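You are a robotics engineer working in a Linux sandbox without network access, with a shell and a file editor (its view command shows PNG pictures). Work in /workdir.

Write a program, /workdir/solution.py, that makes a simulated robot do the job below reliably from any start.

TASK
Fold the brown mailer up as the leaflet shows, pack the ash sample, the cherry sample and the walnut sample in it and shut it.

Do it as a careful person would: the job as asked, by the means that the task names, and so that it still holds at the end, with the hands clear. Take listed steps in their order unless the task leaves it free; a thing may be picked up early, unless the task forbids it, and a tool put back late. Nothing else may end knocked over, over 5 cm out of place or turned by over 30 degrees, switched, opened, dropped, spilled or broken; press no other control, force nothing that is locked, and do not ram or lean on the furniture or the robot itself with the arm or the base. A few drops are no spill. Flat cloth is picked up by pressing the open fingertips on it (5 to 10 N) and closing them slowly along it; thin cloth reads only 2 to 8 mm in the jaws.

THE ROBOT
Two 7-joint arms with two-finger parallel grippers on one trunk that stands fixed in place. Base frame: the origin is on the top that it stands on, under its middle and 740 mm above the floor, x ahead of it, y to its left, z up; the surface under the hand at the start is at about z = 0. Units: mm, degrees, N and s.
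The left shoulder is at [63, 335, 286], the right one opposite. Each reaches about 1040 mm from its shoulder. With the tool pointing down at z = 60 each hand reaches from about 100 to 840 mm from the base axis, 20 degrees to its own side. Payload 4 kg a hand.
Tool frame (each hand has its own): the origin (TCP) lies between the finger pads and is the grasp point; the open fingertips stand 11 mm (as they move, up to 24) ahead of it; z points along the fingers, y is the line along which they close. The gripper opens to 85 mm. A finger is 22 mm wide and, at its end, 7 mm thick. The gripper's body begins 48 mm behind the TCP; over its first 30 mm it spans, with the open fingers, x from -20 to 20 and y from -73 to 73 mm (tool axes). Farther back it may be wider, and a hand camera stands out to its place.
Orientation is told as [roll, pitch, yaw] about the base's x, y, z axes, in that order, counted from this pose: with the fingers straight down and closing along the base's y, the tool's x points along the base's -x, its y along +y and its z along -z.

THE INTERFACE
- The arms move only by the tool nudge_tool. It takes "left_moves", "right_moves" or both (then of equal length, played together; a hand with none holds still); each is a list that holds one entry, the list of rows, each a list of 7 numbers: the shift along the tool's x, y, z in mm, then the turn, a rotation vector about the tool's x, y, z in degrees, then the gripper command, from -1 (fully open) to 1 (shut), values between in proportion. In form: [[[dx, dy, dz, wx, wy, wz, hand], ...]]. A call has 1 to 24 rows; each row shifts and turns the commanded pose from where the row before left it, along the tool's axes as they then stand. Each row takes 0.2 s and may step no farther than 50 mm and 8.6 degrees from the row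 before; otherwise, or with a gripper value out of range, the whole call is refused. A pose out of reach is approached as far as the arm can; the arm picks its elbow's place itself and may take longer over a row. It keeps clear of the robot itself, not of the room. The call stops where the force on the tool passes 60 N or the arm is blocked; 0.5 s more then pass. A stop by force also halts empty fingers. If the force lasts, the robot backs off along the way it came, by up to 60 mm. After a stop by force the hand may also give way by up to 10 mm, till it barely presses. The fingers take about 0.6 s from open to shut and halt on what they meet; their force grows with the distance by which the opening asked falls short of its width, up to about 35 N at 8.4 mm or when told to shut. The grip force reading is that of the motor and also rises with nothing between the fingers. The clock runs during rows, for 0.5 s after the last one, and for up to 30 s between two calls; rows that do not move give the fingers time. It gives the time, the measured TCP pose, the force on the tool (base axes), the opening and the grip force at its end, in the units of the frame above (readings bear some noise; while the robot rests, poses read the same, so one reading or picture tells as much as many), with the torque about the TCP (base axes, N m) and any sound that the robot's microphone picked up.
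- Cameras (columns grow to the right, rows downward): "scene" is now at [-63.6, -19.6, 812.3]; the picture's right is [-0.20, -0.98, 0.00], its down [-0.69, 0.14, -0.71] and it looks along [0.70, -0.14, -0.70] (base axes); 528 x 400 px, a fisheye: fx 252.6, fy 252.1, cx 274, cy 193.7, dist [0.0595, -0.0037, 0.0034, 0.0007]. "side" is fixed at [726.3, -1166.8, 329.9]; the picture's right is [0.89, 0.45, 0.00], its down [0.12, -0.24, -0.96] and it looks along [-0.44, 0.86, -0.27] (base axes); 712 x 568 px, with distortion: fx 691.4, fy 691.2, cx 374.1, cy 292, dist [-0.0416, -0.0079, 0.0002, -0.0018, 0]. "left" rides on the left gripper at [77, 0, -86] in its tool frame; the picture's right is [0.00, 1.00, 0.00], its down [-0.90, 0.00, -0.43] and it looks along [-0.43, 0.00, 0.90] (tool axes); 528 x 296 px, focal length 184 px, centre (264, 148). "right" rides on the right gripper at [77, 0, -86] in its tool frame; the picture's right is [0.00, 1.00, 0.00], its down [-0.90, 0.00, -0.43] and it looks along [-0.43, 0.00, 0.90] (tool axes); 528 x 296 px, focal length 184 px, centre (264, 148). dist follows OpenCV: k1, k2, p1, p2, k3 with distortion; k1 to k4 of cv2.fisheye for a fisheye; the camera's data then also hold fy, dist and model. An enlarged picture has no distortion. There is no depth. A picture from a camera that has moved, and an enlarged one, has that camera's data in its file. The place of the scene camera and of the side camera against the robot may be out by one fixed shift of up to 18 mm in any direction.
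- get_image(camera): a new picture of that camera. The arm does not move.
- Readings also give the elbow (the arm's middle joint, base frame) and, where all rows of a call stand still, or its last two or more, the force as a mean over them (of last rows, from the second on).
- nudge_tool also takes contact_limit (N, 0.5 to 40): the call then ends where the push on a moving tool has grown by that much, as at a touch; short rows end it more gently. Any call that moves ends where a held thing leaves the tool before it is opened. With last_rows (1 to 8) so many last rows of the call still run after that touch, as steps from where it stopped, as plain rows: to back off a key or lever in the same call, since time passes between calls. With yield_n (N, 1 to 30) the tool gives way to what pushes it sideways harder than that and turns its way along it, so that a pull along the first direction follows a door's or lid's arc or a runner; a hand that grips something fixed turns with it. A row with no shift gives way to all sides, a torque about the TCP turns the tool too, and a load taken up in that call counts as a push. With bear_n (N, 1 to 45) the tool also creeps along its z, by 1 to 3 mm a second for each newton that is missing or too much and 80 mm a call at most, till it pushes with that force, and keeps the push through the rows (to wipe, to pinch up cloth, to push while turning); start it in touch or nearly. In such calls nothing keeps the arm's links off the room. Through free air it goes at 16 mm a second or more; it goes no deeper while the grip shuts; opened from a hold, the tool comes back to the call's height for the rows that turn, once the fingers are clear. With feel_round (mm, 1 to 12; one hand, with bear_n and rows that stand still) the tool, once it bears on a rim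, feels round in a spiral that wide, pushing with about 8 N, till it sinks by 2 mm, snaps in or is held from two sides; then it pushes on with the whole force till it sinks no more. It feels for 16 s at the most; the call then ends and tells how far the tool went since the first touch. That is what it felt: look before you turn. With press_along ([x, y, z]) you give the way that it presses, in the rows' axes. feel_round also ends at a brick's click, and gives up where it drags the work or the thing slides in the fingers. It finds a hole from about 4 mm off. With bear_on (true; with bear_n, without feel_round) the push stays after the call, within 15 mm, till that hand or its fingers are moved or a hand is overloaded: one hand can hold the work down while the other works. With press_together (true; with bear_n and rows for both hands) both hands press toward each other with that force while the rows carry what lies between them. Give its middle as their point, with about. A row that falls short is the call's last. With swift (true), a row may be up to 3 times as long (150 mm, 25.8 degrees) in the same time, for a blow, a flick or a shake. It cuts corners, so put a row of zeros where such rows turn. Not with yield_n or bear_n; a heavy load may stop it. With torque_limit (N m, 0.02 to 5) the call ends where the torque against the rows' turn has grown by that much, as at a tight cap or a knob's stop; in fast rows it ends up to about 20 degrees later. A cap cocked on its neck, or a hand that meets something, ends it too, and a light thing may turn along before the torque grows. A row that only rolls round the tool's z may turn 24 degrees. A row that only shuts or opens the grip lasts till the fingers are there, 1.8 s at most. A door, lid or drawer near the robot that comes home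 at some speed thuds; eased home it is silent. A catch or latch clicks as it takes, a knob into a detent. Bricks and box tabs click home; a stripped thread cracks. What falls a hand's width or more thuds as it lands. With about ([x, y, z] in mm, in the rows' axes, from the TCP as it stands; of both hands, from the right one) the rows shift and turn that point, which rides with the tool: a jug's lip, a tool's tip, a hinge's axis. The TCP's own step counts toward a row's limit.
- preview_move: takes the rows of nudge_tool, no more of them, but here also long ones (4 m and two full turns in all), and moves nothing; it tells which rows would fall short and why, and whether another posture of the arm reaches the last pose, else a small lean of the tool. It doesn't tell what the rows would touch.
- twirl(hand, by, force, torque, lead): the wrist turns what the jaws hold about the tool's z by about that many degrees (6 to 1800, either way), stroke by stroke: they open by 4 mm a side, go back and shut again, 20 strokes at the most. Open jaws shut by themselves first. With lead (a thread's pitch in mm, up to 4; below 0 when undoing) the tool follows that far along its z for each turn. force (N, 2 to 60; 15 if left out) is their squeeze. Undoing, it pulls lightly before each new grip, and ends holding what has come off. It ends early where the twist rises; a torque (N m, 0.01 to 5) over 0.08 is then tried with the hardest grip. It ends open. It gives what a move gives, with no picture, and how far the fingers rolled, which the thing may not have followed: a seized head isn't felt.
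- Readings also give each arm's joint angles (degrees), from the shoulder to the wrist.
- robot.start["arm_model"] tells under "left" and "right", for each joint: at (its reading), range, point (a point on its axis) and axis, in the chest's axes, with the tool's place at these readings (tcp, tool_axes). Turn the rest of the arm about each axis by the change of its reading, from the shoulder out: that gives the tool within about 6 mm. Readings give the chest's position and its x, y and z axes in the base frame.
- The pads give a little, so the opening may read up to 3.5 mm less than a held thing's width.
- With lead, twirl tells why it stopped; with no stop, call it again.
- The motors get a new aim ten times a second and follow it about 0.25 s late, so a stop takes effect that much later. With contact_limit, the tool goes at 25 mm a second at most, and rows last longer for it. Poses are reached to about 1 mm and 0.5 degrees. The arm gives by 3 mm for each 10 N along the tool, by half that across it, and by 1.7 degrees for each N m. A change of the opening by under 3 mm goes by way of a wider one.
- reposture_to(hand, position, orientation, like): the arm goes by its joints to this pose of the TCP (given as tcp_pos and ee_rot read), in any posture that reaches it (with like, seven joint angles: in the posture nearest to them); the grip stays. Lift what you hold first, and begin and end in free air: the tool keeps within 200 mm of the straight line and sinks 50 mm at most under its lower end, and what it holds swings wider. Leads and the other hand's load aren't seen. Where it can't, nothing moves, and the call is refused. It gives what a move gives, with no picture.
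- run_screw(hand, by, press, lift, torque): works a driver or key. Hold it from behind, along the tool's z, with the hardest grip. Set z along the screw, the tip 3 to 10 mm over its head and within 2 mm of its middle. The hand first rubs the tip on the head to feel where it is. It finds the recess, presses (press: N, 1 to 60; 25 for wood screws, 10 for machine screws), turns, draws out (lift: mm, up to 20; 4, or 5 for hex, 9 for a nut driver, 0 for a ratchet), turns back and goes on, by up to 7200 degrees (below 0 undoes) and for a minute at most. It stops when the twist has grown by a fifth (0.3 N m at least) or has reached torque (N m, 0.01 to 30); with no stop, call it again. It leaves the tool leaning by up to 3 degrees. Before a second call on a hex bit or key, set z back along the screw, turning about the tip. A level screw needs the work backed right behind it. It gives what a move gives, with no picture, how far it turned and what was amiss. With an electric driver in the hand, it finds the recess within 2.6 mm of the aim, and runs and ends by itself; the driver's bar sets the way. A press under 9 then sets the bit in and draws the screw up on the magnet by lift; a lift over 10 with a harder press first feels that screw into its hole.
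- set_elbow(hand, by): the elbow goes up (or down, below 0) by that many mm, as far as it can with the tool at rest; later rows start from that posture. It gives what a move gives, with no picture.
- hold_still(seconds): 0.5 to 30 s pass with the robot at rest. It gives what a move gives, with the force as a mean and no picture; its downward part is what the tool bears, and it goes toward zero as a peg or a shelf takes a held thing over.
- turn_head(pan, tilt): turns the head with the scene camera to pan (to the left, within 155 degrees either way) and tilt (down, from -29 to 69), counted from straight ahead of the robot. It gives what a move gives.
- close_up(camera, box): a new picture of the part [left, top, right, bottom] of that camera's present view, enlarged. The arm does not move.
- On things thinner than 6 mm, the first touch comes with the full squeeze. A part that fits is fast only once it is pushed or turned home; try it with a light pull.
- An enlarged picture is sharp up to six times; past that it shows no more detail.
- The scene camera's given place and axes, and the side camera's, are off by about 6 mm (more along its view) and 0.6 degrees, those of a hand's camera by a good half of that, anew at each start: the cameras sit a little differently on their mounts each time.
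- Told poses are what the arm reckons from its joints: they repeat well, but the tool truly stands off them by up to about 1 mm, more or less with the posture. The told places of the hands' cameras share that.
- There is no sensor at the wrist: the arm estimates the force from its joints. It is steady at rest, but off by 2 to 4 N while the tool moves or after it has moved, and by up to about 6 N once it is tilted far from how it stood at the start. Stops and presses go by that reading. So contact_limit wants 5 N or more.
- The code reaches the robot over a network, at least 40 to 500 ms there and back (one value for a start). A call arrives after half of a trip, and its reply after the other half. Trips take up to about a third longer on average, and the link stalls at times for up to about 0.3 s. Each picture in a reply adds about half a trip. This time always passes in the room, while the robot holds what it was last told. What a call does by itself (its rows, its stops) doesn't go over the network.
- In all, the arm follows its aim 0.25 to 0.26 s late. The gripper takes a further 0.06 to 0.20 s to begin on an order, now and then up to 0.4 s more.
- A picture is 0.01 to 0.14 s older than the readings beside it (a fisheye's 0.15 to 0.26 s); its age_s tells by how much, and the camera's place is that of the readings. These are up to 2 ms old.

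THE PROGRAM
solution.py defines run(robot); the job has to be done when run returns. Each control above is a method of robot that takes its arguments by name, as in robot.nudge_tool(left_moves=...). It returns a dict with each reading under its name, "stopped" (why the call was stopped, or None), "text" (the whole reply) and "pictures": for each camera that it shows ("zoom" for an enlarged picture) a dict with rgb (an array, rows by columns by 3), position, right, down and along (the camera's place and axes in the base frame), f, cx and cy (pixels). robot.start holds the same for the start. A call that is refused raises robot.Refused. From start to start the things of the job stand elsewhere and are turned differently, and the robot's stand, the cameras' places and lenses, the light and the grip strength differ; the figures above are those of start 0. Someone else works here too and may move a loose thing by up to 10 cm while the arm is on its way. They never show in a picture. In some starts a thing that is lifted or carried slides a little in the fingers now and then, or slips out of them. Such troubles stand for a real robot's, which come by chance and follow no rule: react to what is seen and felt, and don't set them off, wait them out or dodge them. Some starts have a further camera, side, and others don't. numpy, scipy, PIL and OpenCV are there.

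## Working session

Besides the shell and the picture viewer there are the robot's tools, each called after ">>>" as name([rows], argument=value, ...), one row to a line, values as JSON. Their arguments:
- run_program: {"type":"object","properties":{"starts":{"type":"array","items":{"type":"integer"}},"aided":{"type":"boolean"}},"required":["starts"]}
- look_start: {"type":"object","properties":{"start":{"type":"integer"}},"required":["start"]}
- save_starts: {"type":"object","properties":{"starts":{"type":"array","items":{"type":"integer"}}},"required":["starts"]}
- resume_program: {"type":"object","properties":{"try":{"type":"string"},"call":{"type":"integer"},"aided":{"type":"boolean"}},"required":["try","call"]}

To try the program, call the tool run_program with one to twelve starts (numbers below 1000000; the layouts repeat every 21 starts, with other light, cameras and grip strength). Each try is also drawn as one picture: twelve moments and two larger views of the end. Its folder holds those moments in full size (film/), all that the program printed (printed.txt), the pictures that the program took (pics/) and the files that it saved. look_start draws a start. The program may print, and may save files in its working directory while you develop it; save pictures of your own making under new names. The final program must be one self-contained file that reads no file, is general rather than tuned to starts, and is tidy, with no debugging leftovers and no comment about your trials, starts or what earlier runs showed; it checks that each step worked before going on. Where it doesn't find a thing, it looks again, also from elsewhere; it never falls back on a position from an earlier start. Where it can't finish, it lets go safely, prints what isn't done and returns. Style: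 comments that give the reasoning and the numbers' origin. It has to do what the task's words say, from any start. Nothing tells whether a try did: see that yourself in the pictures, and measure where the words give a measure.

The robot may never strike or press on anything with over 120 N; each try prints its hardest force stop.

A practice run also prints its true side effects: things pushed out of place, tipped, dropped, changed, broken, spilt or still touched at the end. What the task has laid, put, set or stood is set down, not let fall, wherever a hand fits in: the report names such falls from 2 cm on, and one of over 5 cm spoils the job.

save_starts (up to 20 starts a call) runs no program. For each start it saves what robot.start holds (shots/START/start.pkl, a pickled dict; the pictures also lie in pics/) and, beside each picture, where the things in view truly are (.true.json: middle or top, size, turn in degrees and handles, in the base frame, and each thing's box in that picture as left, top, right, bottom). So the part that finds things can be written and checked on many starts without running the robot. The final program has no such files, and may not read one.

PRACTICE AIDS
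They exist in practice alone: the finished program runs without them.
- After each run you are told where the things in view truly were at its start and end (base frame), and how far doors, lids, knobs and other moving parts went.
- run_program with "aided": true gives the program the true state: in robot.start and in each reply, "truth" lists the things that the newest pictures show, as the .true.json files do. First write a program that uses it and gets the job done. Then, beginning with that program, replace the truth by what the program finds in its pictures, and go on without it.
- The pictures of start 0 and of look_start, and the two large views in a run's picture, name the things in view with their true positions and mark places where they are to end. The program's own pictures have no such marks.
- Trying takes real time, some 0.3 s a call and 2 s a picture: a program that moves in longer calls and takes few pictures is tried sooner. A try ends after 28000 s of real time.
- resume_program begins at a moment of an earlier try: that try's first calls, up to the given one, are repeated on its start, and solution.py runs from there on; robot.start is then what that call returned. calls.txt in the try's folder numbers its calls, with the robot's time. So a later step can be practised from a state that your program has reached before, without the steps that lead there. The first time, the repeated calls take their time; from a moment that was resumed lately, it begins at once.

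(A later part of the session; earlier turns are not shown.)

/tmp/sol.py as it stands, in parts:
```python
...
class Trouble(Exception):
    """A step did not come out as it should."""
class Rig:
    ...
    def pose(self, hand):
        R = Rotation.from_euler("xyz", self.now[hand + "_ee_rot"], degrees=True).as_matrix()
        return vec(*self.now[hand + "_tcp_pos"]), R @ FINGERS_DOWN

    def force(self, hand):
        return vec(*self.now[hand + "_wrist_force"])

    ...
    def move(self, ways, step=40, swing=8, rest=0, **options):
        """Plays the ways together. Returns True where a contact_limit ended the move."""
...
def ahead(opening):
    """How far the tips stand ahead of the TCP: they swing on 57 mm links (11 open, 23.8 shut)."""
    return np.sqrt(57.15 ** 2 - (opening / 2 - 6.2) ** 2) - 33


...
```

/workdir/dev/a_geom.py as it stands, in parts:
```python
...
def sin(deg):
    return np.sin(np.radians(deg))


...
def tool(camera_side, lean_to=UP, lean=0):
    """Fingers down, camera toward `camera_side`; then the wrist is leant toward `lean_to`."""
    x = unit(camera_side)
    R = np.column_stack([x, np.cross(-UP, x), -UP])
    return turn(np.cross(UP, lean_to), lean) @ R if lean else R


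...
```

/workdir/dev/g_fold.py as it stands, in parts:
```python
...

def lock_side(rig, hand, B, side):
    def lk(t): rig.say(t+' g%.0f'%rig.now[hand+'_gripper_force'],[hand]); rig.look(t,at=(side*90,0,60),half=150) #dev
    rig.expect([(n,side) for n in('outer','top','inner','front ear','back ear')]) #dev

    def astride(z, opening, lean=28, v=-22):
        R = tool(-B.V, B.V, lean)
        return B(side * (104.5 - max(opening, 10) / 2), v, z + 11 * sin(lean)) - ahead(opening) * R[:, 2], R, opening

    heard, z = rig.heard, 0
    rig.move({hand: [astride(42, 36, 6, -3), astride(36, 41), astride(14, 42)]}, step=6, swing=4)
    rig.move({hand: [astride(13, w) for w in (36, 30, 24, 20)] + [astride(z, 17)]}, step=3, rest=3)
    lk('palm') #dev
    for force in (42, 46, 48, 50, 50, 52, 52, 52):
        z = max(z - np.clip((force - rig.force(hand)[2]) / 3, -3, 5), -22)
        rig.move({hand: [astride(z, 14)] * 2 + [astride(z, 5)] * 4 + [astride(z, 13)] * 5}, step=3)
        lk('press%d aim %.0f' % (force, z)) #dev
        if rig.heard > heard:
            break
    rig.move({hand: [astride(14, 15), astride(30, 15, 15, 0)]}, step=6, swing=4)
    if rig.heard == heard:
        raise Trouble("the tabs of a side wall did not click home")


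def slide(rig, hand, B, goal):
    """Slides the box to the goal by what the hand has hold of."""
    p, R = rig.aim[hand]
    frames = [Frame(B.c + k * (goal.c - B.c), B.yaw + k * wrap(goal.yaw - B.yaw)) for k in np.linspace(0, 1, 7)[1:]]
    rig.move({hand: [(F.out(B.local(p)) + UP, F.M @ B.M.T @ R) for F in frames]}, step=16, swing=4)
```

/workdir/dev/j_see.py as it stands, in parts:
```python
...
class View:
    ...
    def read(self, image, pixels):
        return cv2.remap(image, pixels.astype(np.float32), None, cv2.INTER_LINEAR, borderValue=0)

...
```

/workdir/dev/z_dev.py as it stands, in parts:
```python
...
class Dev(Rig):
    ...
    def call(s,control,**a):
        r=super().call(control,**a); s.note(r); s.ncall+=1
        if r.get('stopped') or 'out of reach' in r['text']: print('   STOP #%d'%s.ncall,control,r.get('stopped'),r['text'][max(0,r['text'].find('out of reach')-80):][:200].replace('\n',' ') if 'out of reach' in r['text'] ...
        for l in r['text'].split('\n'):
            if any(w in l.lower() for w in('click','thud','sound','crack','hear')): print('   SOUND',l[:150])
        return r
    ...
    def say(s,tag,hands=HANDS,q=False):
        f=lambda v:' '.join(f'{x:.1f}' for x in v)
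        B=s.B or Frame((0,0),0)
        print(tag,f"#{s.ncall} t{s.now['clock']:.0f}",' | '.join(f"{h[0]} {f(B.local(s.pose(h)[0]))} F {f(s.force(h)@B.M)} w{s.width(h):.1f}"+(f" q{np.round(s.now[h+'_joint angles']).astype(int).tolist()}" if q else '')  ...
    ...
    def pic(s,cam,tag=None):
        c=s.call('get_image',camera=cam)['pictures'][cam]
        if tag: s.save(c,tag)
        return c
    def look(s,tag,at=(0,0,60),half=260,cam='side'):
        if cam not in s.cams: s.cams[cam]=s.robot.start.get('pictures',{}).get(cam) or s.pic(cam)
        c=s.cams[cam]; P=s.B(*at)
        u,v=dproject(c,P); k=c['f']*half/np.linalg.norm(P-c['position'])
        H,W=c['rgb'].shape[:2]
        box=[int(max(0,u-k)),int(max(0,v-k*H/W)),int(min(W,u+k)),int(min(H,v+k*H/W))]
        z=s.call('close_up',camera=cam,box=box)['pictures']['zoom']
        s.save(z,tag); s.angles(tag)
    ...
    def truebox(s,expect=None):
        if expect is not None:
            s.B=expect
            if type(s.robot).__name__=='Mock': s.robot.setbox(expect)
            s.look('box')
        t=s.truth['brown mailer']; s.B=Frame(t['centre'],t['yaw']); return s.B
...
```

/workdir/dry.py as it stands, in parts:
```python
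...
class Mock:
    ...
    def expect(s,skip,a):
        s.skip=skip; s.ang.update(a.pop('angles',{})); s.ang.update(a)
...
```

```bash
cd /workdir && cat dev/j_see.py dev/h_model.py dev/c_blank.py
```

```text
# ---------------------------------------------------------------- seeing

# Colours are told against the grey table, which cancels a camera's cast and gain:
# log(red / green), log(green / blue) and log brightness, read off pictures of the things.
TINTS = {"table": (0, 0, 0), "card": (.19, .28, -.25), "ash": (.10, .20, .24), "cherry": (.61, .36, -.45),
         "walnut": (.36, .20, -.89), "floor": (.27, -.03, -.2), "black": (0, 0, -1.4)}
WOODS = ("ash", "cherry", "walnut")
TINT_SPREAD = vec(.06, .05, .35)    # shadows change the brightness, hardly the hue


def robot_spheres(rig):
    """(x, y, z, radius) of spheres that cover both arms, to know what they hide."""
    spheres = []
    for hand in HANDS:
        (p, R), y, tip = rig.pose(hand), rig.width(hand) / 2, ahead(np.clip(rig.width(hand), 0, 85))
        parts = [(0, side * far, z, r) for side in (1, -1) for far, z, r in
                 ((y + 5, tip - 8, 16), (y + 7, tip - 28, 17), (y + 20, tip - 50, 22), (y / 2 + 25, -65, 26))]
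        parts += [(0, 0, z, 50) for z in range(-95, -300, -35)] + [(66, 0, -90, 32), (56, 0, -168, 48)]
        spheres += [(*p + R @ part[:3], part[3]) for part in parts]
        chain = [SHOULDER[hand] * [1, 1, 0], SHOULDER[hand], vec(*rig.now[hand + "_elbow"]), p - WRIST_TO_TCP * R[:, 2]]
        spheres += [(*c, 64) for a, b in zip(chain, chain[1:]) for c in np.linspace(a, b, 10)]
    return np.array(spheres)


class View:
    """A picture without distortion. `fix` mends the camera's told place: a shift (mm) and a
    turn (degrees), both in the axes of its mount."""

    def __init__(self, picture, camera, mount, spheres, fixes):
        self.camera, self.mount, self.fixes = camera, mount, fixes
        self.told = vec(*picture["position"]), np.array([picture[k] for k in ("right", "down", "along")])
        self.f, self.middle = picture["f"], vec(picture["cx"] - .5, picture["cy"] - .5)
        logs = np.log(cv2.GaussianBlur(picture["rgb"].astype(np.float32), (0, 0), .7) + 4)
        self.size = logs.shape[1::-1]

        position, axes = self.place()
        pixels = np.dstack(np.meshgrid(*[np.arange(1.5, n, 4) for n in self.size]))
        rays = np.dstack([(pixels - self.middle) / self.f, np.ones(pixels.shape[:2])]) @ axes
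        rays /= np.linalg.norm(rays, axis=2, keepdims=True)
        to = spheres[:, :3] - position
        beyond = (to ** 2).sum(1) - spheres[:, 3] ** 2
        seen = ~(rays @ to[beyond > 0].T > np.sqrt(beyond[beyond > 0])).any(2)
        self.seen = cv2.resize(seen.astype(np.float32), self.size, interpolation=cv2.INTER_NEAREST)

        # Of all that shows where the table must be, the table is the least warm in hue.
        ground = position - rays * position[2] / np.minimum(rays[..., 2:], -.01)
        near = cv2.resize(logs, seen.shape[::-1], interpolation=cv2.INTER_AREA)
        near = near[seen & (abs(ground @ BACK) < 230) & (abs(ground @ ALONG - 420) < 420) & (near.mean(2) > np.median(near) - .6)]
        self.usable = len(near) > 100
        if self.usable:
            warmth = near[:, 0] - near[:, 2]
            logs -= np.median(near[warmth < np.percentile(warmth, 8) + .14], axis=0)
        self.tint = np.dstack([logs[..., 0] - logs[..., 1], logs[..., 1] - logs[..., 2], logs.mean(2)])
        self.fields = {}

    def place(self, fix=None):
        fix = self.fixes[self.camera] if fix is None else fix
        return self.told[0] + self.mount @ fix[:3], self.told[1] @ Rotation.from_rotvec(self.mount @ fix[3:], degrees=True).as_matrix().T

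    def pixels(self, P, fix=None):
        position, axes = self.place(fix)
        d = (P - position) @ axes.T
        return self.middle + self.f * d[..., :2] / np.maximum(d[..., 2:], 5)

    def field(self, stuff):
        """From -1 to 1: how much each pixel looks like that stuff."""
        if stuff not in self.fields:
            if stuff == "card":    # yellowness alone: it holds in shadow, and the pink floor has none
                share = np.clip((.3 * self.tint[..., 0] + self.tint[..., 1]) / .3, 0, 1)
            else:
                odds = {k: np.exp(-np.linalg.norm((self.tint - tint) / TINT_SPREAD, axis=2)) for k, tint in TINTS.items()}
                share = odds[stuff] / sum(odds.values())
            if stuff in WOODS:
                share = cv2.morphologyEx(share, cv2.MORPH_OPEN, np.ones((3, 3)))
                filled = np.zeros(share.shape, np.uint8)    # the white label is part of the sample
                for blob in cv2.findContours((share > .5).astype(np.uint8), cv2.RETR_EXTERNAL, cv2.CHAIN_APPROX_SIMPLE)[0]:
                    hull = cv2.convexHull(blob)
                    if cv2.contourArea(blob) > .45 * cv2.contourArea(hull):
                        cv2.fillConvexPoly(filled, hull, 1)
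                share = np.maximum(share, cv2.blur(filled.astype(np.float32), (3, 3)))
            self.fields[stuff] = (2 * share - 1).astype(np.float32)
        return self.fields[stuff]

    def read(self, image, pixels):
        return cv2.remap(image, pixels.astype(np.float32), None, cv2.INTER_LINEAR, borderValue=0)

    def evidence(self, stuff, P):
        """The field at a grid of points; 0 where they can't be seen."""
        return self.read(self.field(stuff) * self.seen, self.pixels(P))


def silhouette(slabs, to_pixels, size):
    """A slab is (R, t, the outline of its middle plane, half its thickness)."""
    mask = np.zeros(size[::-1], np.uint8)
    for R, t, outline, half in slabs:
        for z in (-half, 0, half):
            corners = np.clip(to_pixels(t + (outline + z * UP) @ R.T), -2000, 2000)
            cv2.fillPoly(mask, [np.round(corners * 8).astype(np.int32)], 1, shift=3)
    return mask


def search(views, stuff, shape, middle, reach, yaws, size, z, grid):
    """The frame within reach at which the shape best fills the stuff, seen from above on the
    plane z, and the share of the evidence that agrees. `size` bounds the shape's radius."""
    n, m = int(size / grid) + 4, int(reach / grid)
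    steps = grid * np.arange(-n - m, n + m + 1)
    P = np.dstack([*np.meshgrid(middle[0] + steps, middle[1] + steps), np.full((len(steps),) * 2, z)])
    maps, best = [view.evidence(stuff, P) for view in views], (-np.inf,)
    for yaw in yaws:
        slabs, score, forms = shape(Frame(middle, yaw)), 0, []
        for view, evidence in zip(views, maps):
            C = view.place()[0]
            mask = silhouette(slabs, lambda Q: n + (C + (Q - C) * (z - C[2]) / np.minimum(Q[:, 2:] - C[2], -20) - middle)[:, :2] / grid, (2 * n + 1,) * 2)
            forms.append(2 * mask.astype(np.float32) - cv2.dilate(mask, np.ones((7, 7))))    # with a rim that counts against
            score = score + cv2.matchTemplate(evidence, forms[-1], cv2.TM_CCORR)
        j, i = np.unravel_index(score.argmax(), score.shape)
        if score[j, i] > best[0]:
            most = sum((abs(form) * (evidence[j:j + 2 * n + 1, i:i + 2 * n + 1] != 0)).sum() for form, evidence in zip(forms, maps))
            best = score[j, i], Frame(middle[:2] + grid * vec(i - m, j - m), yaw), score[j, i] / max(most, abs(forms[0]).sum() / 3)
    return best[1:]


def rim(slabs):
    """Points along all the slabs' edges: (slab, point, the edge's outward normal) in the slab's own axes."""
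    parts = []
    for k, (_, _, outline, _) in enumerate(slabs):
        ahead_of = np.roll(outline, -1, 0)
        sense = np.sign(np.cross(outline, ahead_of)[:, 2].sum())
        for a, b in zip(outline, ahead_of):
            count = int(np.linalg.norm(b - a) / 7)
            parts += [(k, *a + (b - a) * (i + .5) / count, *sense * unit(np.cross(b - a, UP))) for i in range(count)]
    parts = np.array(parts)
    return parts[:, 0].astype(int), parts[:, 1:4], parts[:, 4:]


def edges(view, stuff, slabs, which, points, normals, span):
    """Finds where the stuff ends, up to `span` mm from the model's outline in that view.
    Returns the model's points (slab, local place), the pixels found, their normals and mm a pixel."""
    R, t, half = (np.array([slab[k] for slab in slabs])[which] for k in (0, 1, 3))

    def world(local):
        return t + np.einsum("nij,nj->ni", R, local)

    eye = np.einsum("nji,nj->ni", R, view.place()[0] - world(points))
    # Where the cut edge faces the camera, the outline runs along the slab's far face.
    points = points - (half * np.sign(eye[:, 2]) * np.sign((eye * normals).sum(1)))[:, None] * UP
    at = view.pixels(world(points))
    along, out = (view.pixels(world(points + d)) - at for d in (np.cross(UP, normals), normals))
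    across = along[:, ::-1] * [1, -1] / (np.linalg.norm(along, axis=1, keepdims=True) + 1e-9)
    across *= np.sign((across * out).sum(1))[:, None]
    scale = np.linalg.norm(eye, axis=1) / view.f
    steps = np.linspace(-1, 1, 41)[None] * (span / scale + 2.5)[:, None]
    lines = at[:, None] + steps[..., None] * across[:, None]
    inside = view.read(silhouette(slabs, view.pixels, view.size).astype(np.float32), lines)
    keep = (view.read(view.seen, lines).min(1) > .99) & ((inside * (steps > 1.8)).max(1) < .5)
    fall = sum(sign * view.read(view.field(stuff), lines - sign * 1.3 * across[:, None]) for sign in (1, -1))
    peak = (fall * np.exp(-np.linspace(-.7, .7, 41) ** 2)).argmax(1)
    rows = np.arange(len(peak))
    mass = np.clip(fall - .5 * fall[rows, peak, None], 0, None) * (abs(steps - steps[rows, peak, None]) < 2.5) + 1e-9
    offset = (mass * steps).sum(1) / mass.sum(1)
    found = keep & (fall[rows, peak] > .6) & (peak % 40 > 0)
    return (which[found], points[found], (at + offset[:, None] * across)[found], across[found], scale[found]), keep.sum()


def fit(views, stuff, shape, start, weight, spans, fixes=lambda x, view: None):
    """Least squares of the model's outline on the edges seen. `shape` makes slabs of the numbers,
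    which are believed to be `start` with the information matrix `weight`.
    Returns them, their covariance, and the share and count of outline points that agree."""
    x, outline = start.copy(), rim(shape(start))
    for span in spans:
        for view in views:
            if fixes(x, view) is not None:
                view.fixes[view.camera] = fixes(x, view)
        matches, expected = zip(*[edges(view, stuff, shape(x), *outline, span) for view in views])
        # A pixel's third, and a millimetre for the model. Neighbours err alike: 1 in 6 counts.
        noise = np.concatenate([np.hypot(m[4] / 3, 1) for m in matches])

        def misses(x):
            R, t = (np.array([slab[k] for slab in shape(x)]) for k in (0, 1))
            return np.concatenate([((view.pixels(t[k] + np.einsum("nij,nj->ni", R[k], local), fixes(x, view)) - pixels) * across).sum(1) * scale
                                   for view, (k, local, pixels, across, scale) in zip(views, matches)]) / noise

        miss = misses(x)
        slope = [(misses(x + .05 * step) - miss) / .05 for step in np.eye(len(x))]
        # Blur makes the stuff look a little larger or smaller all round: one more unknown a view.
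        owner, scale = np.repeat(range(len(views)), [len(m[0]) for m in matches]), np.concatenate([m[4] for m in matches])
        slope = np.column_stack(slope + [(owner == k) * scale / noise for k in range(len(views))])
        prior, pull = block_diag(weight, np.eye(len(views)) / .7 ** 2), np.r_[weight @ (start - x), np.zeros(len(views))]
        change = np.zeros(len(prior))
        for width in np.geomspace(span, 1 + span / 6, 5):
            trusted = slope.T / (1 + ((miss + slope @ change) / width) ** 2) ** 2 / 6
            covariance = np.linalg.inv(prior + trusted @ slope)
            change = covariance @ (pull - trusted @ miss)
        x = x + change[:len(x)]
    agree = (abs(miss + slope @ change) < 2).sum()
    return x, covariance[:len(x), :len(x)], agree / max(sum(expected), 1), agree


def mailer_slabs(frame, angles):
    return [(R, t, PANELS[name][3], 1.5) for name, (R, t) in folded(frame, angles).items()]


SAMPLE = vec((45, 24, 8), (-45, 24, 8), (-45, -24, 8), (45, -24, 8))    # 90 by 48 by 16


def sample_slabs(frame, floor=0):
    return [(frame.M, frame.c + floor * UP, SAMPLE, 8)]


def table_grid(back, along):
    return back[:, None, None] * BACK + along[None, :, None] * ALONG


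class Eyes:
    def __init__(self, rig):
        self.rig, self.B, self.angles, self.samples = rig, None, {}, {}
        self.fixes = {camera: np.zeros(6) for camera in ("scene", *HANDS)}
        rig.call("turn_head", pan=-38, tilt=55)
        self.lenses = {"scene": rig.call("get_image", camera="scene")["pictures"]["scene"],
                       **{hand: rig.robot.start["pictures"][hand] for hand in HANDS}}
        self.homes = {camera: self.mount(camera) for camera in self.lenses}

    def mount(self, camera):
        return self.rig.pose(camera) if camera in HANDS else (np.zeros(3), np.eye(3))

    def window(self, camera, points):
        """The part of the camera's picture that holds the points."""
        lens, (p0, R0), (p, R) = self.lenses[camera], self.homes[camera], self.mount(camera)
        d = (p0 + (points - p) @ R @ R0.T - lens["position"]) @ np.array([lens[k] for k in ("right", "down", "along")]).T
        slope, size = d[:, :2] / np.maximum(d[:, 2:], 1), np.array(lens["rgb"].shape[1::-1])
        if lens.get("model") == "fisheye":
            r = np.linalg.norm(slope, axis=1, keepdims=True)
            slope *= np.arctan(r) * (1 + lens["dist"][0] * np.arctan(r) ** 2) / r
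        pixels = np.clip(vec(lens["cx"], lens["cy"]) + lens["f"] * slope, 0, size)
        low, high = np.floor(pixels.min(0)), np.ceil(pixels.max(0))
        return [int(n) for n in (*low, *high)] if (high - low).min() > 24 else None

    def view(self, camera, points=None, margin=0):
        """A picture, enlarged to the points and a margin round them if they are given."""
        if points is None:
            picture = self.rig.call("get_image", camera=camera)["pictures"][camera]
        else:
            box = self.window(camera, np.vstack([points + margin * toward(a) for a in range(0, 360, 45)]))
            if box is None:
                return None
            picture = self.rig.call("close_up", camera=camera, box=box)["pictures"]["zoom"]
        self.rig.keep(camera, picture) #dev
        return View(picture, camera, self.mount(camera)[1], robot_spheres(self.rig), self.fixes)

    def table_end(self, views):
        along = np.arange(600, 1100, 4.)
        evidence = sum(view.evidence("table", table_grid(np.arange(-220, 0, 4.), along)) for view in views)
        return along[np.cumsum(np.sign(np.percentile(evidence, 75, axis=0))).argmax()]
def panels():
    """{name: (parent, a point on its crease, the crease's axis, outline)}, all as they lie in the blank."""
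    def band(half, near, far):
        return [(-half, near), (half, near), (half, far), (-half, far)]

    X, Y = vec(1, 0, 0), vec(0, 1, 0)
    tree = {"base": (None, (0, 0), X, band(103, -61.5, 61.5)),
            "front": ("base", (0, -61.5), -X, band(100, -61.5, -129.5)),
            "back": ("base", (0, 61.5), X, band(100, 61.5, 130.8)),
            "lid": ("back", (0, 130.8), X, band(91.3, 130.8, 250.4)),
            "tuck": ("lid", (0, 250.4), X, [(-89, 250.4), (89, 250.4), (89, 295), (84, 306), (72, 311.5),
                                            (-72, 311.5), (-84, 306), (-89, 295)])}
    ear = vec((100, 63.5), (153, 63.5), (157, 67), (157, 112), (133, 125), (100, 127.5))
    for side in (1, -1):
        for name, parent, outline in (
                ("front ear", "front", ear * [1, -1]), ("back ear", "back", ear),
                ("wing", "lid", [(91.3, 132), (110, 137), (125, 149), (140, 167), (152, 185), (152, 223), (91.3, 245)]),
                ("outer", "base", [(103, -62), (172.2, -62), (172.2, 62), (103, 62)]),
                ("top", ("outer", side), [(172.2, -62), (179.4, -59), (179.4, 59), (172.2, 62)]),
                ("inner", ("top", side), [(179.4, -59), (245, -55), (245, 55), (179.4, 59)])):
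            outline = np.multiply(outline, [side, 1])
            tree[name, side] = (parent, outline[0], -side * Y, outline)
    return {name: (parent, vec(*point, 1.5), axis, np.array([(*p, 1.5) for p in outline]))
            for name, (parent, point, axis, outline) in tree.items()}


PANELS = panels()


def folded(frame, angles):
    """{name: (R, t)} that take each panel from the blank to its place in the room."""
    places = {None: (frame.M, frame.c)}
    for name, (parent, point, axis, _) in PANELS.items():
        (R, t), bend = places[parent], turn(axis, angles.get(name, 0))
        places[name] = (R @ bend, t + R @ (point - bend @ point))
    del places[None]
    return places


# ---------------------------------------------------------------- the mailer

# The mailer's own frame: u along its base, v toward the lid, origin under the base's middle.
# All measures were taken from enlarged pictures of the blank. The card is 3 thick.
HALF_OUTLINE = vec((0, -129.5), (101, -129.5), (133, -125), (157, -112), (157, -62), (173, -62), (179, -59),
                   (245, -55), (245, 55), (179, 59), (173, 62), (157, 62), (157, 112), (133, 125), (101, 127.5),
                   (101, 134), (110, 137), (125, 149), (140, 167), (152, 185), (152, 223), (93, 244.5),
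                   (89, 251), (89, 295), (84, 306), (72, 311.5))
OUTLINE = np.vstack([HALF_OUTLINE, HALF_OUTLINE[:0:-1] * [-1, 1]])

# Where it is folded: both hands reach all of it, and the lid's wings clear the right arm's foot.
STATION = Frame(st(30, 440), 150)
MAST = vec(-5, 0, 0)


def densely(outline, gap):
    ends = zip(outline, np.roll(outline, -1, 0))
    return np.vstack([np.linspace(a, b, int(np.linalg.norm(b - a) / gap) + 1, endpoint=False) for a, b in ends])


def off_segment(P, A, B):
    """Distance of the points P from the segments A-B."""
    k = np.clip(((P - A) * (B - A)).sum(-1) / ((B - A) ** 2).sum(-1), 0, 1)
    return np.linalg.norm(P - A - k[..., None] * (B - A), axis=-1)
```

```bash
cd /workdir && cat dev/f_prim.py dev/i_shut.py dev/d_steer.py; cat runs/055*/log.txt | cut -c1-220 | head -50
```

```text
# ---------------------------------------------------------------- folding: the single moves

# Corners of the two shut fingertips, from the middle of their end face (tool axes).
TIP_CORNERS = np.array([(a * x, b * y, z) for x, y, z in ((9, 6.5, 0), (11, 6.5, -3), (8, 12.6, -7))
                        for a in (1, -1) for b in (1, -1)])


def ahead(opening):
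    """How far the tips stand ahead of the TCP: they swing on 57 mm links (11 open, 23.8 shut)."""
    return np.sqrt(57.15 ** 2 - (opening / 2 - 6.2) ** 2) - 33


def pad_at(P, out, camera_side, lean, opening):
    """The pose that puts the end of the outer finger's pad at P; the fingers part along `out`."""
    R = tool(camera_side, out, lean)
    return P - R @ vec(0, np.sign(R[:, 1] @ out) * opening / 2, ahead(opening)), R, opening


class Crease:
    """A point on a crease, the way its panel lies when flat, and the way it rises."""

    def __init__(self, point, flat, rise=UP):
        self.point, self.flat, self.rise = point, flat, rise

    def way(self, angle):
        return self.flat * cos(angle) + self.rise * sin(angle)

    def push(self, angle, radius, R):
        """The pose in which the shut tips touch the panel's outer face."""
        normal = self.way(angle + 90)
        tip = self.point + radius * self.way(angle) - (1.5 + (TIP_CORNERS @ R.T @ normal).max()) * normal
        return tip - TIP * R[:, 2], R, 0

    def angle(self, p, R):
        """The panel's angle while the shut tips push it."""
        angles = np.arange(0, 180, .25)
        gaps = [abs((self.push(a, 0, R)[0] - p) @ self.way(a + 90)) for a in angles]
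        return angles[np.argmin(gaps)]


def hold_down(rig, hand, P, R, over, force=30):
    """Presses the shut tips on the card at P, coming down from `over` mm above."""
    p = tips_at(P, R)[0]
    rig.move({hand: [(p + over * UP, R, 0), (p + 12 * UP, R)]})
    rig.to(hand, p - 2 * UP, step=6)
    rig.call("nudge_tool", **{hand + "_moves": [[[0, 0, 0, 0, 0, 0, 1]] * 4]},
             bear_n=force, bear_on=True, press_along=(R.T @ -UP).tolist())


def lift_off(rig, hand, height, way=UP):
    rig.by(hand, 25 * way)
    rig.aim[hand] = rig.pose(hand)    # the press had shifted the aim
    rig.by(hand, (height - 25) * way)


def pry(rig, hand, crease, length, camera_side, angle, squeeze=10):
    """Lifts a flat panel by friction on its cut edge; no fingertip can get under it.
    It takes 5 N on the edge, that is 4.5 mm of the arm's give; 7 mm leaves a margin."""
    def at(r, z):    # leant by 6 degrees, the inner finger clears the card
        return pad_at(crease.point * [1, 1, 0] + crease.flat * r + z * UP, crease.flat, camera_side, 6, 50)

    def give(along):
        return (rig.pose(hand)[0] - rig.aim[hand][0]) @ along

    rig.move({hand: [at(length + 10, 45), at(length + 10, 6), at(length + 7, 2)]})
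    r = length - squeeze
    rig.move({hand: [at(length + 5, -1.5), at(r, -1.5)]}, step=4)
    for _ in range(3):
        if give(crease.flat) > squeeze - 1.5:
            break
        r -= squeeze - give(crease.flat)
        rig.move({hand: [at(r, -1.5)]}, step=4)
    shift = r + squeeze - length
    rig.say(f'edge give {give(crease.flat):.1f} shift {shift:.1f}', [hand]) #dev
    radius = lambda a: length - np.interp(a, (25, 60), (squeeze, 5))    # less squeeze as the pad comes to bear the panel
    rig.move({hand: [at(shift + radius(a) * cos(a), radius(a) * sin(a)) for a in np.arange(0, angle + 1, 5)]}, rest=5)
    rig.say(f'lifted give {give(crease.way(angle)):.1f}', [hand]) #dev
    top = (length + 4) * sin(angle)
    return at, top


def sweep(rig, hand, crease, radius, first, last, R, sink=0):
    """Pushes a panel round its crease and holds it there while the crease takes its set."""
    axes = R if callable(R) else lambda a: R

    def at(a):
        p, R, w = crease.push(a, radius, axes(min(a, last)))
        return p - sink * (a - first) / (last - first) * UP, R, w

    rig.move({hand: [at(a) for a in np.linspace(first, last, int((last - first) / 10) + 2)]}, step=20)
    aim = last
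    for _ in range(3):    # the arm gives
        short = last - crease.angle(*rig.pose(hand))
        rig.say(f'short {short:.1f}', [hand]) #dev
        if short < 1.5 or aim > last + 15:
            break
        aim += short
        rig.move({hand: [at(aim)]})
    rig.call("hold_still", seconds=9)
    return at


# ---------------------------------------------------------------- packing and shutting

def gripping(P, camera_side, opening=48):
    """The upright pose that has the fingertips at P while they stand at that opening."""
    return P + ahead(opening) * UP, tool(camera_side)


def camera_side_for(sample):
    return max((sample.U, -sample.U), key=lambda d: d @ toward(-30))


def pick(rig, sample, depth, lift):
    p, R = gripping(sample(0, 0, 16 - depth), camera_side_for(sample))
    rig.move({"right": [(p + 25 * UP, R, 70)]})
    rig.to("right", p, step=10)
    rig.grip("right", 0)
    rig.say('gripped', ['right']) #dev
    rig.by("right", lift * UP, step=25)


def put_down(rig, place, camera_side, depth, lift):
    p, R = gripping(place + (16 - depth) * UP, camera_side)
    rig.move({"right": [(p + lift * UP, R), (p + 14 * UP, R)]}, step=30)
    rig.to("right", p, step=4)
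    rig.say('down', ['right']) #dev
    rig.to("right", p, opening=53, rest=3)


def push_aside(rig, B, side, start, goal):
    R = rig.aim["right"][1]

    def tips(u, z):
        return tips_at(B(side * u, 5, z), R)

    rig.move({"right": [(rig.aim["right"][0] + 24 * UP, R), tips(start - 36, 32), tips(start - 36, 32), tips(start - 36, 12.5)]}, step=12)
    rig.move({"right": [tips(goal - 24 - 6.7, 12.5), tips(goal - 36, 14)]}, step=6)


def anchor(rig, hand, B, side):
    """Holds the box by pressing on the outer corner of a side wall's ridge, clear of the lid."""
    out = side * B.U
    R = tool(-B.V, out, 35)
    p = B(side * 104, -18, 72) - TIP * R[:, 2]
    rig.move({hand: [(p + 50 * out + 60 * UP, R, 0), (p - 12 * R[:, 2], R)]})
    rig.to(hand, p, step=4)
    rig.call("nudge_tool", **{hand + "_moves": [[[0, 0, 0, 0, 0, 0, 1]] * 4]},
             bear_n=25, bear_on=True, press_along=(R.T @ -unit(UP + out / 5)).tolist())
    rig.say('anchor', [hand]) #dev


def by_the_wall(B, side, opening):
    """The pose that pinches a side wall near the front, leant away from the lid."""
    R = tool(-B.V, -B.V, 17)
    return B(side * 99.4, -28, 44) - ahead(16) * R[:, 2], R, opening


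def take_wall(rig, hand, B, side):
    p, R, w = by_the_wall(B, side, 40)
    rig.move({hand: [(p - 70 * R[:, 2], R, w), (p, R)]}, step=25)
    rig.grip(hand, 0)
    rig.say('wall', [hand]) #dev


def leave_wall(rig, hand):
    rig.grip(hand, 34)
    rig.by(hand, -85 * rig.aim[hand][1][:, 2])


def lid_crease(B):
    return Crease(B(0, 67.5, 70.5), B.V)


def twist(rig, hand, at, path):
    """Pinches a flap and turns it through the path; `at` gives the pose for (depth, *a path's entry)."""
    rig.move({hand: [(*at(-45, *path[0]), 60), at(-10, *path[0]), at(30, *path[0])]}, step=30)
    rig.grip(hand, 0)
    rig.say('pinched', [hand]); rig.look('pinched', at=(0, 100, 130), half=200) #dev
    for a, b in zip(path, path[1:]):
        rig.move({hand: [at(30, *angles) for angles in np.linspace(a, b, 8)[1:]]}, step=20, rest=4)
        rig.say('twisted', [hand]); rig.look('twisted', at=(0, 100, 130), half=200) #dev
    rig.grip(hand, 45)
    rig.move({hand: [at(-25, *path[-1])]})


def start_wing(rig, hand, B, side, lid):
    crease = lid_crease(B)
    rig.expect([('wing', side)]) #dev

    def at(depth, lid, bend):
        up, wing = crease.way(lid), side * B.U * cos(bend) + crease.way(lid + 90) * sin(bend)
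        x, z = wing * cos(24) - up * sin(24), -up * cos(24) - wing * sin(24)
        return crease.point + side * 91.3 * B.U + 98 * up + 44 * wing + (depth - TIP) * z, np.column_stack([x, np.cross(z, x), z])

    twist(rig, hand, at, [(lid, 0), (min(lid, 56), 100), (min(lid, 56), 62)])


def wing(rig, hand, B, side, lid, share):
    holder = HANDS[hand == "left"]
    grip, axes = B.local(rig.aim[holder][0]), B.M.T @ rig.aim[holder][1]
    lk = lambda t: (rig.say(t), rig.look(t, at=(side * 60, 70, 130), half=170)) #dev
    rig.expect([('wing', side)]) #dev

    def frame(slant):
        yaw = B.yaw + side * share * (slant - 40)
        return Frame(B(side * 91.3, 67.5) - turn(UP, yaw) @ vec(side * 91.3, 67.5, 0), yaw)

    def at(lid, bend, slant):
        F = frame(slant)
        out, crease = side * F.U, lid_crease(F)
        across = out * cos(slant) - F.V * sin(slant)
        way = out * sin(slant) + F.V * cos(slant)
        R = tool(way, way, 42)
        aside, forward = 45 * vec(cos(bend), sin(bend)) + 1.5 * vec(sin(bend), -cos(bend))
        opening = (forward + 1.5) / sin(slant)
        behind = crease.point + 70 * crease.way(lid) - 1.5 * crease.way(lid + 90) + (91.3 + aside - opening * cos(slant)) * out
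        return behind + opening / 2 * across - R @ vec(-10, 0, ahead(opening)), R, opening

    def play(steps, **options):
        ways = {hand: [at(*step) for step in steps]}
        if share:
            ways[holder] = [(frame(step[2]).out(grip), frame(step[2]).M @ axes) for step in steps]
        rig.move(ways, **options)
        rig.expect(box=frame(steps[-1][2])) #dev

    first, out = at(lid - 14, 48, 40), side * B.U
    rig.move({hand: [(first[0] + 85 * out + 90 * UP, *first[1:]), (first[0] + 70 * out, *first[1:]), first]})
    lk('under') #dev
    rig.expect([('wing', side), 'lid', 'tuck']) #dev
    play([(a, 48, 40) for a in np.linspace(lid - 14, 90, 6)[1:]], step=16)
    lk('up') #dev
    rig.expect([('wing', side), 'lid'], angles={'lid': 5}) #dev
    roll = [(90, bend, slant) for bend, slant in ((65, 45), (78, 50), (90, 55), (105, 62), (120, 70), (137, 79), (153, 88))]
    play(roll, step=10, swing=4)
    lk('rolled') #dev
    rig.call("hold_still", seconds=9)
    play(roll[-2:1:-1] + [(90, 72, 47), (70, 65, 45), (50, 55, 45)], step=14, swing=5)
    rig.expect(angles={'lid': -10, ('wing', side): 90}) #dev
    rig.by(hand, 90 * side * frame(45).U + 20 * UP)
    lk('free') #dev
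    return frame(45)


def bend_tuck(rig, hand, B, lid, tuck):
    crease = lid_crease(B)
    rig.expect(['tuck', 'lid', ('wing', 1), ('wing', -1)]) #dev

    def at(depth, lid, tuck):
        return (crease.point - 15 * B.U + 119.6 * crease.way(lid) + (61 - depth + TIP) * crease.way(lid + tuck),
                tool(-B.U, -B.V, lid + tuck - 90))

    twist(rig, hand, at, [(lid, tuck), (30, 102), (55, 58)])
    rig.expect(angles={'tuck': 56}) #dev


def shut_lid(rig, hand, B, lid):
    crease = Crease(lid_crease(B).point - 15 * B.U, B.V)
    lk = lambda t: (rig.say(t, [hand]), rig.look(t, at=(0, 20, 100), half=170)) #dev
    rig.expect(['tuck', 'lid', ('wing', 1), ('wing', -1)]) #dev

    def behind(lid, radius):
        return crease.point + radius * crease.way(lid) - 1.5 * crease.way(lid + 90)

    def on_tuck(lid, tuck):
        return crease.point + 119.6 * crease.way(lid) + 44 * crease.way(lid + tuck) - 1.5 * crease.way(lid + tuck + 90)

    def push(lid, tuck, opening=85):
        return pad_at(on_tuck(lid, tuck), -B.V, -B.U, 0, opening)

    def span(lid, front):
        across = behind(lid, 62) - front
        return pad_at(front, -B.V, -B.U, np.degrees(np.arctan2(across[2], across @ B.V)), np.linalg.norm(across))

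    first = push(lid - 14, 53)
    rig.move({hand: [(rig.aim[hand][0] + 20 * UP, *first[1:]), (first[0] + 80 * UP, *first[1:]), first]})
    lk('behind') #dev
    rig.move({hand: [push(a, np.interp(a, (60, 120), (53, 64))) for a in np.linspace(lid - 14, 120, 8)[1:]]}, step=22)
    lk('forward') #dev
    rig.move({hand: [push(129, 76), push(136, 90, 80), span(142, on_tuck(142, 102))]}, step=7, swing=3)
    lk('curled') #dev
    rig.move({hand: [span(149, on_tuck(149, 104))]}, step=4, swing=3)
    lk('entering') #dev
    rig.move({hand: [span(157, on_tuck(157, 100))]}, step=4, swing=3)
    lk('entered') #dev
    rig.move({hand: [span(a, B(-15, -58, 77)) for a in (164, 170)]}, step=4, swing=3)
    lk('in') #dev
    rig.move({hand: [pad_at(behind(a, 62), B.V, -B.U, lean, 85) for a, lean in ((170, -4), (182, 2))]}, step=4, swing=3)
    lk('pressed') #dev
    rig.call("hold_still", seconds=9)
    rig.by(hand, 30 * UP, step=10)
    rig.by(hand, 100 * UP)
    lk('shut') #dev
# ---------------------------------------------------------------- steering the flat blank

# A fingertip grips the card no better than the table does, so the blank cannot be dragged by
# pressing on it. Two fingertips in opposite notches of its outline hold it captive without any
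# force. Each notch: its corner, and the headings in which its two edges face.
NOTCHES = {"front": ((157, -62), (0, -90)), "back": ((157, 62), (0, 90)),
           "wing": ((98.5, 127.7), (85, -51)), "tuck": ((91, 245), (0, 70))}
OPPOSITE = [("back", "front"), ("tuck", "front"), ("wing", "front"), ("wing", "wing"), ("tuck", "wing")]
CAGES = sorted({pair[::order] for a, b in OPPOSITE for side in (1, -1) for order in (1, -1)
                for pair in [((a, side), (b, -side))]})
PIVOT = vec(0, 53, 0)    # middle of the smallest circle round the blank


def notch(name, side, out=0, tip_heading=None):
    """Where the middle of the shut tips (22 by 13) stands in a notch, or `out` mm before that."""
    corner, faces = NOTCHES[name]
    normals = np.array([toward(a)[:2] * [side, 1] for a in faces])
    if tip_heading is None:
        clear = [12, 12]
    else:
        clear = 1 + 11 * abs(normals @ toward(tip_heading)[:2]) + 6.5 * abs(normals @ toward(tip_heading + 90)[:2])
    return vec(*(np.multiply(corner, [side, 1]) + np.linalg.solve(normals, clear) + out * unit(normals.sum(0))), 0)


def needed_lean(hand, P):
    """Degrees by which the wrist must lean toward its shoulder (below 0: away) to put the tips at P."""
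    d = np.linalg.norm((P - SHOULDER[hand])[..., :2], axis=-1)
    return np.degrees(np.arcsin(np.clip((d - np.clip(d, 275, 705)) / (WRIST_TO_TCP + TIP), -1, 1)))


def tips_at(P, R):
    """The pose that puts the middle of the shut fingertips over P and their lowest corner at its height."""
    lowest = min((R @ vec(x, y, TIP))[2] for x in (-10, 10) for y in (-6, 6))
    return P - vec(*(R[:2, 2] * TIP), lowest), R, 0


def reaching(hand, P, camera_side):
    """Shut fingertips at P, as upright as the arm's reach allows."""
    return tips_at(P, tool(camera_side, unit((SHOULDER[hand] - P) * [1, 1, 0]), needed_lean(hand, P)))


class Route:
    """Cost to the station from every pose on a grid (back, along, yaw), for every cage."""
    STEP, SWING, NEW_CAGE = 15., 7.5, 12.

    def __init__(self, leaflet_foot, samples=()):
        goal = STATION.out(PIVOT)
        self.axes = [goal @ BACK + self.STEP * np.arange(-13, 4), goal @ ALONG + self.STEP * np.arange(-9, 12),
                     STATION.yaw + np.arange(0, 360, self.SWING)]
        back, along, yaw = np.meshgrid(*self.axes, indexing="ij")
        pivots = back[..., None] * BACK + along[..., None] * ALONG
        c, s = cos(yaw)[..., None], sin(yaw)[..., None]

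        def placed(point):
            u, v = point[0] - PIVOT[0], point[1] - PIVOT[1]
            return pivots + c * vec(u, v, 0) + s * vec(-v, u, 0)

        def gap(P, Q):
            return np.linalg.norm((P - Q)[..., :2], axis=-1)

        # Tight poses and leaning hands are dear but not barred, so that any start can be left.
        room = np.min([np.min([leaflet_foot - P @ BACK, gap(P, MAST) - 60] + [gap(P, S) - 45 for S in samples], axis=0)
                       for P in map(placed, densely(OUTLINE, 40))], axis=0)
        foot = {h: SHOULDER[h] * [1, 1, 0] for h in HANDS}
        tolls = []
        for cage in CAGES:
            L, R = (placed(notch(*n, out=10)) for n in cage)
            lean = np.maximum(needed_lean("left", L), -needed_lean("right", R))
            free = ((lean < 16) & (gap(R, foot["right"]) < 700) & (gap(L, MAST) > 170)
                    & (np.maximum(L @ BACK, R @ BACK) < leaflet_foot - 55)
                    # 165: a hand with its camera beside the other arm's links
                    & (off_segment(L, foot["right"], R) > 165) & (off_segment(R, foot["left"], L) > 200)
                    & (off_segment(foot["right"], foot["left"], L) > 165))
            tolls.append(np.where(free, 1 + lean / 6 + np.where(room > 15, 0, 25 - room), np.inf))
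        self.toll = np.array(tolls, np.float32)
        self.moves = [m for m in np.ndindex(3, 3, 3) if m != (1, 1, 1)]
        self.cost, before = np.full(self.toll.shape, np.inf, np.float32), None
        self.cost[:, 13, 9, 0] = np.where(np.isfinite(self.toll[:, 13, 9, 0]), 0, np.inf)
        while not np.array_equal(self.cost, before):
            before = self.cost
            cost = np.minimum(before, self.onward().min(0))
            self.cost = np.where(np.isfinite(self.toll), np.minimum(cost, cost.min(0) + self.NEW_CAGE), np.inf)

    def onward(self):
        """The cost by way of each neighbouring pose."""
        wide = np.pad(self.cost, [(0, 0), (1, 1), (1, 1), (0, 0)], constant_values=np.inf)
        wide, n = np.pad(wide, [(0, 0)] * 3 + [(1, 1)], "wrap"), self.cost.shape
        return np.array([wide[:, i:i + n[1], j:j + n[2], k:k + n[3]] + math.hypot(i - 1, j - 1, k - 1) * self.toll
                         for i, j, k in self.moves])

    def frame(self, cell):
        back, along, yaw = (axis[i] for axis, i in zip(self.axes, cell))
        return Frame(st(back, along) - turn(UP, yaw) @ PIVOT, yaw)

    def strokes(self, blank):
        """[(cage, poses)] that take the blank to the station."""
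        P = blank.out(PIVOT)
        back, along, yaw = np.meshgrid(*self.axes, indexing="ij")
        off = np.sqrt(((back - P @ BACK) ** 2 + (along - P @ ALONG) ** 2) / self.STEP ** 2
                      + (wrap(yaw - blank.yaw) / self.SWING) ** 2)
        entry = np.where(off < 1.5, self.cost.min(0) + 3 * off, np.inf)    # by way of a grid pose close by
        if not np.isfinite(entry.min()):
            raise Trouble("the mailer lies where the hands cannot steer it")
        cell = np.unravel_index(entry.argmin(), entry.shape)
        onward, strokes = self.onward(), []
        while not strokes or self.cost[(slice(None), *cell)].min() > 0:
            cage, poses = self.cost[(slice(None), *cell)].argmin(), [self.frame(cell)]
            while 0 < self.cost[(cage, *cell)] > onward[(slice(None), cage, *cell)].min() - 1e-3:
                i, j, k = self.moves[onward[(slice(None), cage, *cell)].argmin()]
                cell = (cell[0] + i - 1, cell[1] + j - 1, (cell[2] + k - 1) % len(self.axes[2]))
                poses.append(self.frame(cell))
            strokes.append((CAGES[cage], poses if strokes else [blank] + poses))
        return strokes


CAMERA_SIDE = -30    # heading of both hand cameras while steering: away from shoulders and leaflet


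def stroke(rig, cage, poses):
    """Closes the cage round the blank, takes it through the poses and opens the cage again."""
    def ways(steps):
        return {h: [reaching(h, blank.out(notch(*n, out, CAMERA_SIDE - blank.yaw)) + z * UP, toward(CAMERA_SIDE))
                    for blank, out, z in steps] for h, n in zip(HANDS, cage)}

    # The tips' corners are rounded, so they must graze the table to meet the card squarely.
    rig.move(ways([(poses[0], 22, 70), (poses[0], 22, 8)]))
    rig.move(ways([(poses[0], 22, -.2), (poses[0], 0, -.2)]), step=8)
    rig.move(ways([(blank, 0, -.2) for blank in poses[1:]]), step=22)
    rig.move(ways([(poses[-1], 8, 1), (poses[-1], 8, 70)]))


pinch g20 #3 t288 r -96.9 -10.5 38.3 F 12.8 -0.2 22.8 w17.3
  > pinch Ltop=49 Linn=123 Lout=90 Lfroear=90 Lbacear=90 fro=81 Rfroear=-7 bac=81 Rbacear=-25 | box 0 0 2 yaw 0 tilt 0
set g0 #6 t293 r -96.9 -10.3 35.0 F -13.8 1.3 33.8 w28.5
  > set Ltop=70.2 Linn=98.2 Lout=90.7 Lfroear=93 Lbacear=93 fro=82 Rfroear=-7 bac=82 Rbacear=-25 | box 0 0 2 yaw 0 tilt 0
air0 g28 #9 t300 r -100.7 -11.0 36.7 F -2.0 -0.8 0.6 w9.3
  > air0 Ltop=68.9 Linn=111.1 Lout=90.0 Lfroear=90 Lbacear=90 fro=83 Rfroear=-7 bac=83 Rbacear=-25 | box -1 -0 2 yaw 0 tilt 0
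down0_2_0 g28 #11 t301 r -100.7 -11.0 36.5 F 0.6 -0.1 22.0 w9.3
  > down0_2_0 Ltop=69.9 Linn=110.2 Lout=90.0 Lfroear=90 Lbacear=90 fro=83 Rfroear=-7 bac=83 Rbacear=-25 | box -1 -0 2 yaw 0 tilt 0
down0_-3_0 g28 #13 t303 r -100.8 -11.0 35.5 F 0.5 -1.1 39.4 w9.3
  > down0_-3_0 Ltop=75.1 Linn=105.1 Lout=90.1 Lfroear=90 Lbacear=90 fro=83 Rfroear=-7 bac=83 Rbacear=-25 | box -1 -0 2 yaw 0 tilt 0
   SOUND heard: click, click
down0_-7_0 g28 #15 t305 r -100.8 -10.8 33.8 F 2.9 0.9 36.3 w9.3
  > down0_-7_0 Ltop=82.1 Linn=98.3 Lout=90.1 Lfroear=90 Lbacear=90 fro=84 Rfroear=-7 bac=84 Rbacear=-25 | box -1 -0 2 yaw 0 tilt 0
eased g0 #17 t307 r -98.1 -11.0 39.9 F -1.8 -1.6 -1.2 w15.7
  > eased Ltop=83.2 Linn=96.1 Lout=89.6 Lfroear=90 Lbacear=90 fro=84 Rfroear=-7 bac=84 Rbacear=-25 | box -1 -0 2 yaw 0 tilt 0
```

```bash
cd /workdir && python3 - <<'E'
s=open('dev/g_fold.py').read()
a=s.index('def lock_side'); b=s.index('def slide')
new='''def lock_side(rig, hand, B, side):
    def lk(t): rig.say(t+' g%.0f'%rig.now[hand+'_gripper_force'],[hand]); rig.look(t,at=(side*90,0,60),half=150) #dev
    rig.expect([(n,side) for n in('outer','top','inner','front ear','back ear')]) #dev
    heard = rig.heard

    def astride(z, inner, outer=104.5, lean=28, v=-22):
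        R = tool(-B.V, B.V, lean)
        return B(side * (inner + outer) / 2, v, z + 11 * sin(lean)) - ahead(outer - inner) * R[:, 2], R, outer - inner

    def bear(z, inner, outer, force, drag):
        shift = 0
        for _ in range(8):
            F = rig.force(hand)
            if rig.heard > heard or F[2] > force - 2 or np.linalg.norm(rig.pose(hand)[0] - rig.aim[hand][0]) > 29:
                break
            z -= min((force - F[2]) / 2.5, 6)
            shift += np.clip((side * F @ B.U - drag) / 2.5, -3, 3)
            rig.move({hand: [astride(z, inner + shift, outer + shift)]}, step=3, rest=2)
            lk('bear z%.0f s%.0f' % (z, shift)) #dev

    rig.move({hand: [astride(42, 68.5, lean=6, v=-3), astride(36, 63.5), astride(16, 62.5)]}, step=6, swing=4)
    rig.move({hand: [astride(15, 68), astride(14, 80), astride(13, 90), astride(12, 101, 101), astride(6, 101, 101)]}, step=2, rest=3)
    lk('pinch') #dev
    for attempt, opening in enumerate((0, 0, 7, 0, 8.5, 0)):
        if attempt % 2 == 0 and rig.heard == heard:
            rig.move({hand: [astride(4, 88, 102), astride(3, 76), astride(2, 71, 99)]}, step=2, rest=2)
            bear(2, 71, 99, 35, 13)
            rig.call("hold_still", seconds=2)
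            lk('set') #dev
        if rig.heard > heard:
            break
        rig.move({hand: [astride(10, 91, 107)] + [astride(10, 99 - opening / 2, 99 + opening / 2)] * 4}, step=4, rest=2)
        lk('air') #dev
        bear(8, 99 - opening / 2, 99 + opening / 2, min(45 + 3 * attempt, 53), 0)
    rig.move({hand: [astride(14, 89.5), astride(30, 91, 106, 15, 0)]}, step=5, swing=4)
    lk('eased') #dev
    if rig.heard == heard:
        raise Trouble("the tabs of a side wall did not click home")


'''
open('dev/g_fold.py','w').write(s[:a]+new+s[b:])
E
cat > dev/e26.py <<'E'
def main(b):
    mock=type(b.robot).__name__=='Mock'; side=1; hand='left'; b.fine=1
    b.pic('scene')
    B=b.truebox()
    lock_side(b,hand,B,side)
E
grep -n "click" dry.py; grep -n "rolled\|roll1\|^roll" runs/051_start10/log.txt | cut -c1-150;  grep -n "rolled\|roll1\|^roll" runs/051_start6/log.txt | cut -c1-150; cat mk.sh
```

```text
77:        return s.reply(stopped=stop,text='click' if any(abs(r[6]-(1-5/42.5))<1e-6 for m in ms.values() for r in m) else '')
54:roll #164 t313 r -98.5 0.6 78.3 F -2.2 0.3 1.5 w47
55:roll #165 t315 r -97.2 0.6 70.0 F 0.6 0.7 6.2 w30
56:rolled #168 t315 l 64.0 -7.8 28.0 F 5.9 -4.4 29.7 w0 | r -97.2 0.6 70.0 F 0.6 0.7 6.2 w30
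57:  > rolled fro=79 Rfroear=-7 Lfroear=90 bac=77 Rbacear=-23 Lout=90 Ltop=12 tuc=24? lid=-38? Linn=124 Lbacear=90 | box -0 1 2 yaw 0 tilt 0
78:roll #226 t447 l 97.7 -1.2 77.5 F -2.8 -0.7 1.1 w46
80:roll #228 t451 l 94.9 -0.7 71.1 F -4.3 -1.2 4.3 w30
81:rolled #231 t451 l 94.9 -0.7 71.1 F -4.3 -1.2 4.3 w30 | r -58.1 -0.8 26.4 F 3.5 2.8 29.5 w0
82:  > rolled fro=84 Rfroear=89 Rout=88 Rtop=7 Lfroear=90 Rinn=128 bac=84? Rbacear=89 Lout=90 Ltop=85 tuc=24? lid=-38? Linn=94 Lbacear=90 | box -3 -1 
103:    lock_side(rig, hand, eyes.mailer("rolled"), side)
45:roll #142 t304 r -97.5 -0.7 77.0 F -0.1 0.8 2.2 w46
47:roll #144 t308 r -96.2 -0.9 69.1 F 0.6 -2.0 4.6 w30
48:rolled #147 t308 l 63.7 -7.2 28.1 F 6.5 -3.6 30.5 w0 | r -96.2 -0.9 69.1 F 0.6 -2.0 4.6 w30
49:  > rolled Rbacear=-22 Linn=124 Lbacear=90 Ltop=12 Lout=90 bac=77 lid=-37? tuc=25? Lfroear=90 Rfroear=-8 fro=80 | box -1 1 2 yaw 0 tilt 0
74:roll #208 t461 l 98.2 -0.6 78.3 F 0.2 0.6 3.2 w46
75:roll #209 t463 l 96.5 -0.6 69.9 F -2.6 -0.2 3.7 w29
76:rolled #212 t463 l 96.5 -0.6 69.9 F -2.6 -0.2 3.7 w29 | r -56.7 -1.8 26.3 F 2.5 3.3 30.6 w0
77:  > rolled Rbacear=89 Rinn=130 Rtop=10 Linn=97 Rout=89 Lbacear=90 Ltop=82 Lout=90 bac=84? lid=-38? tuc=25? Lfroear=90 Rfroear=89 fro=84 | box -3 -1
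98:    lock_side(rig, hand, eyes.mailer("rolled"), side)
#!/bin/bash
# usage: mk.sh name ... (dev files, without .py) ; a_geom b_arm z_dev are always included
cd /workdir; (echo "RUNID=$(date +%s)"; cat dev/a_geom.py dev/b_arm.py; for f in "$@"; do cat dev/$f.py; done; cat dev/z_dev.py) > solution.py; python3 -m py_compile solution.py
```

```bash
cd /workdir && sed -i 's#(1-5/42.5)#(1-7/42.5)#' dry.py && ./mk.sh c_blank h_model d_steer f_prim g_fold i_shut j_see k_job y_stub && timeout 500 python3 dry.py 17 | tail -15; ./mk.sh c_blank h_model d_steer f_prim g_fold e26
```

```text
ok
calls 252 clock 528 elbow s max 329
```

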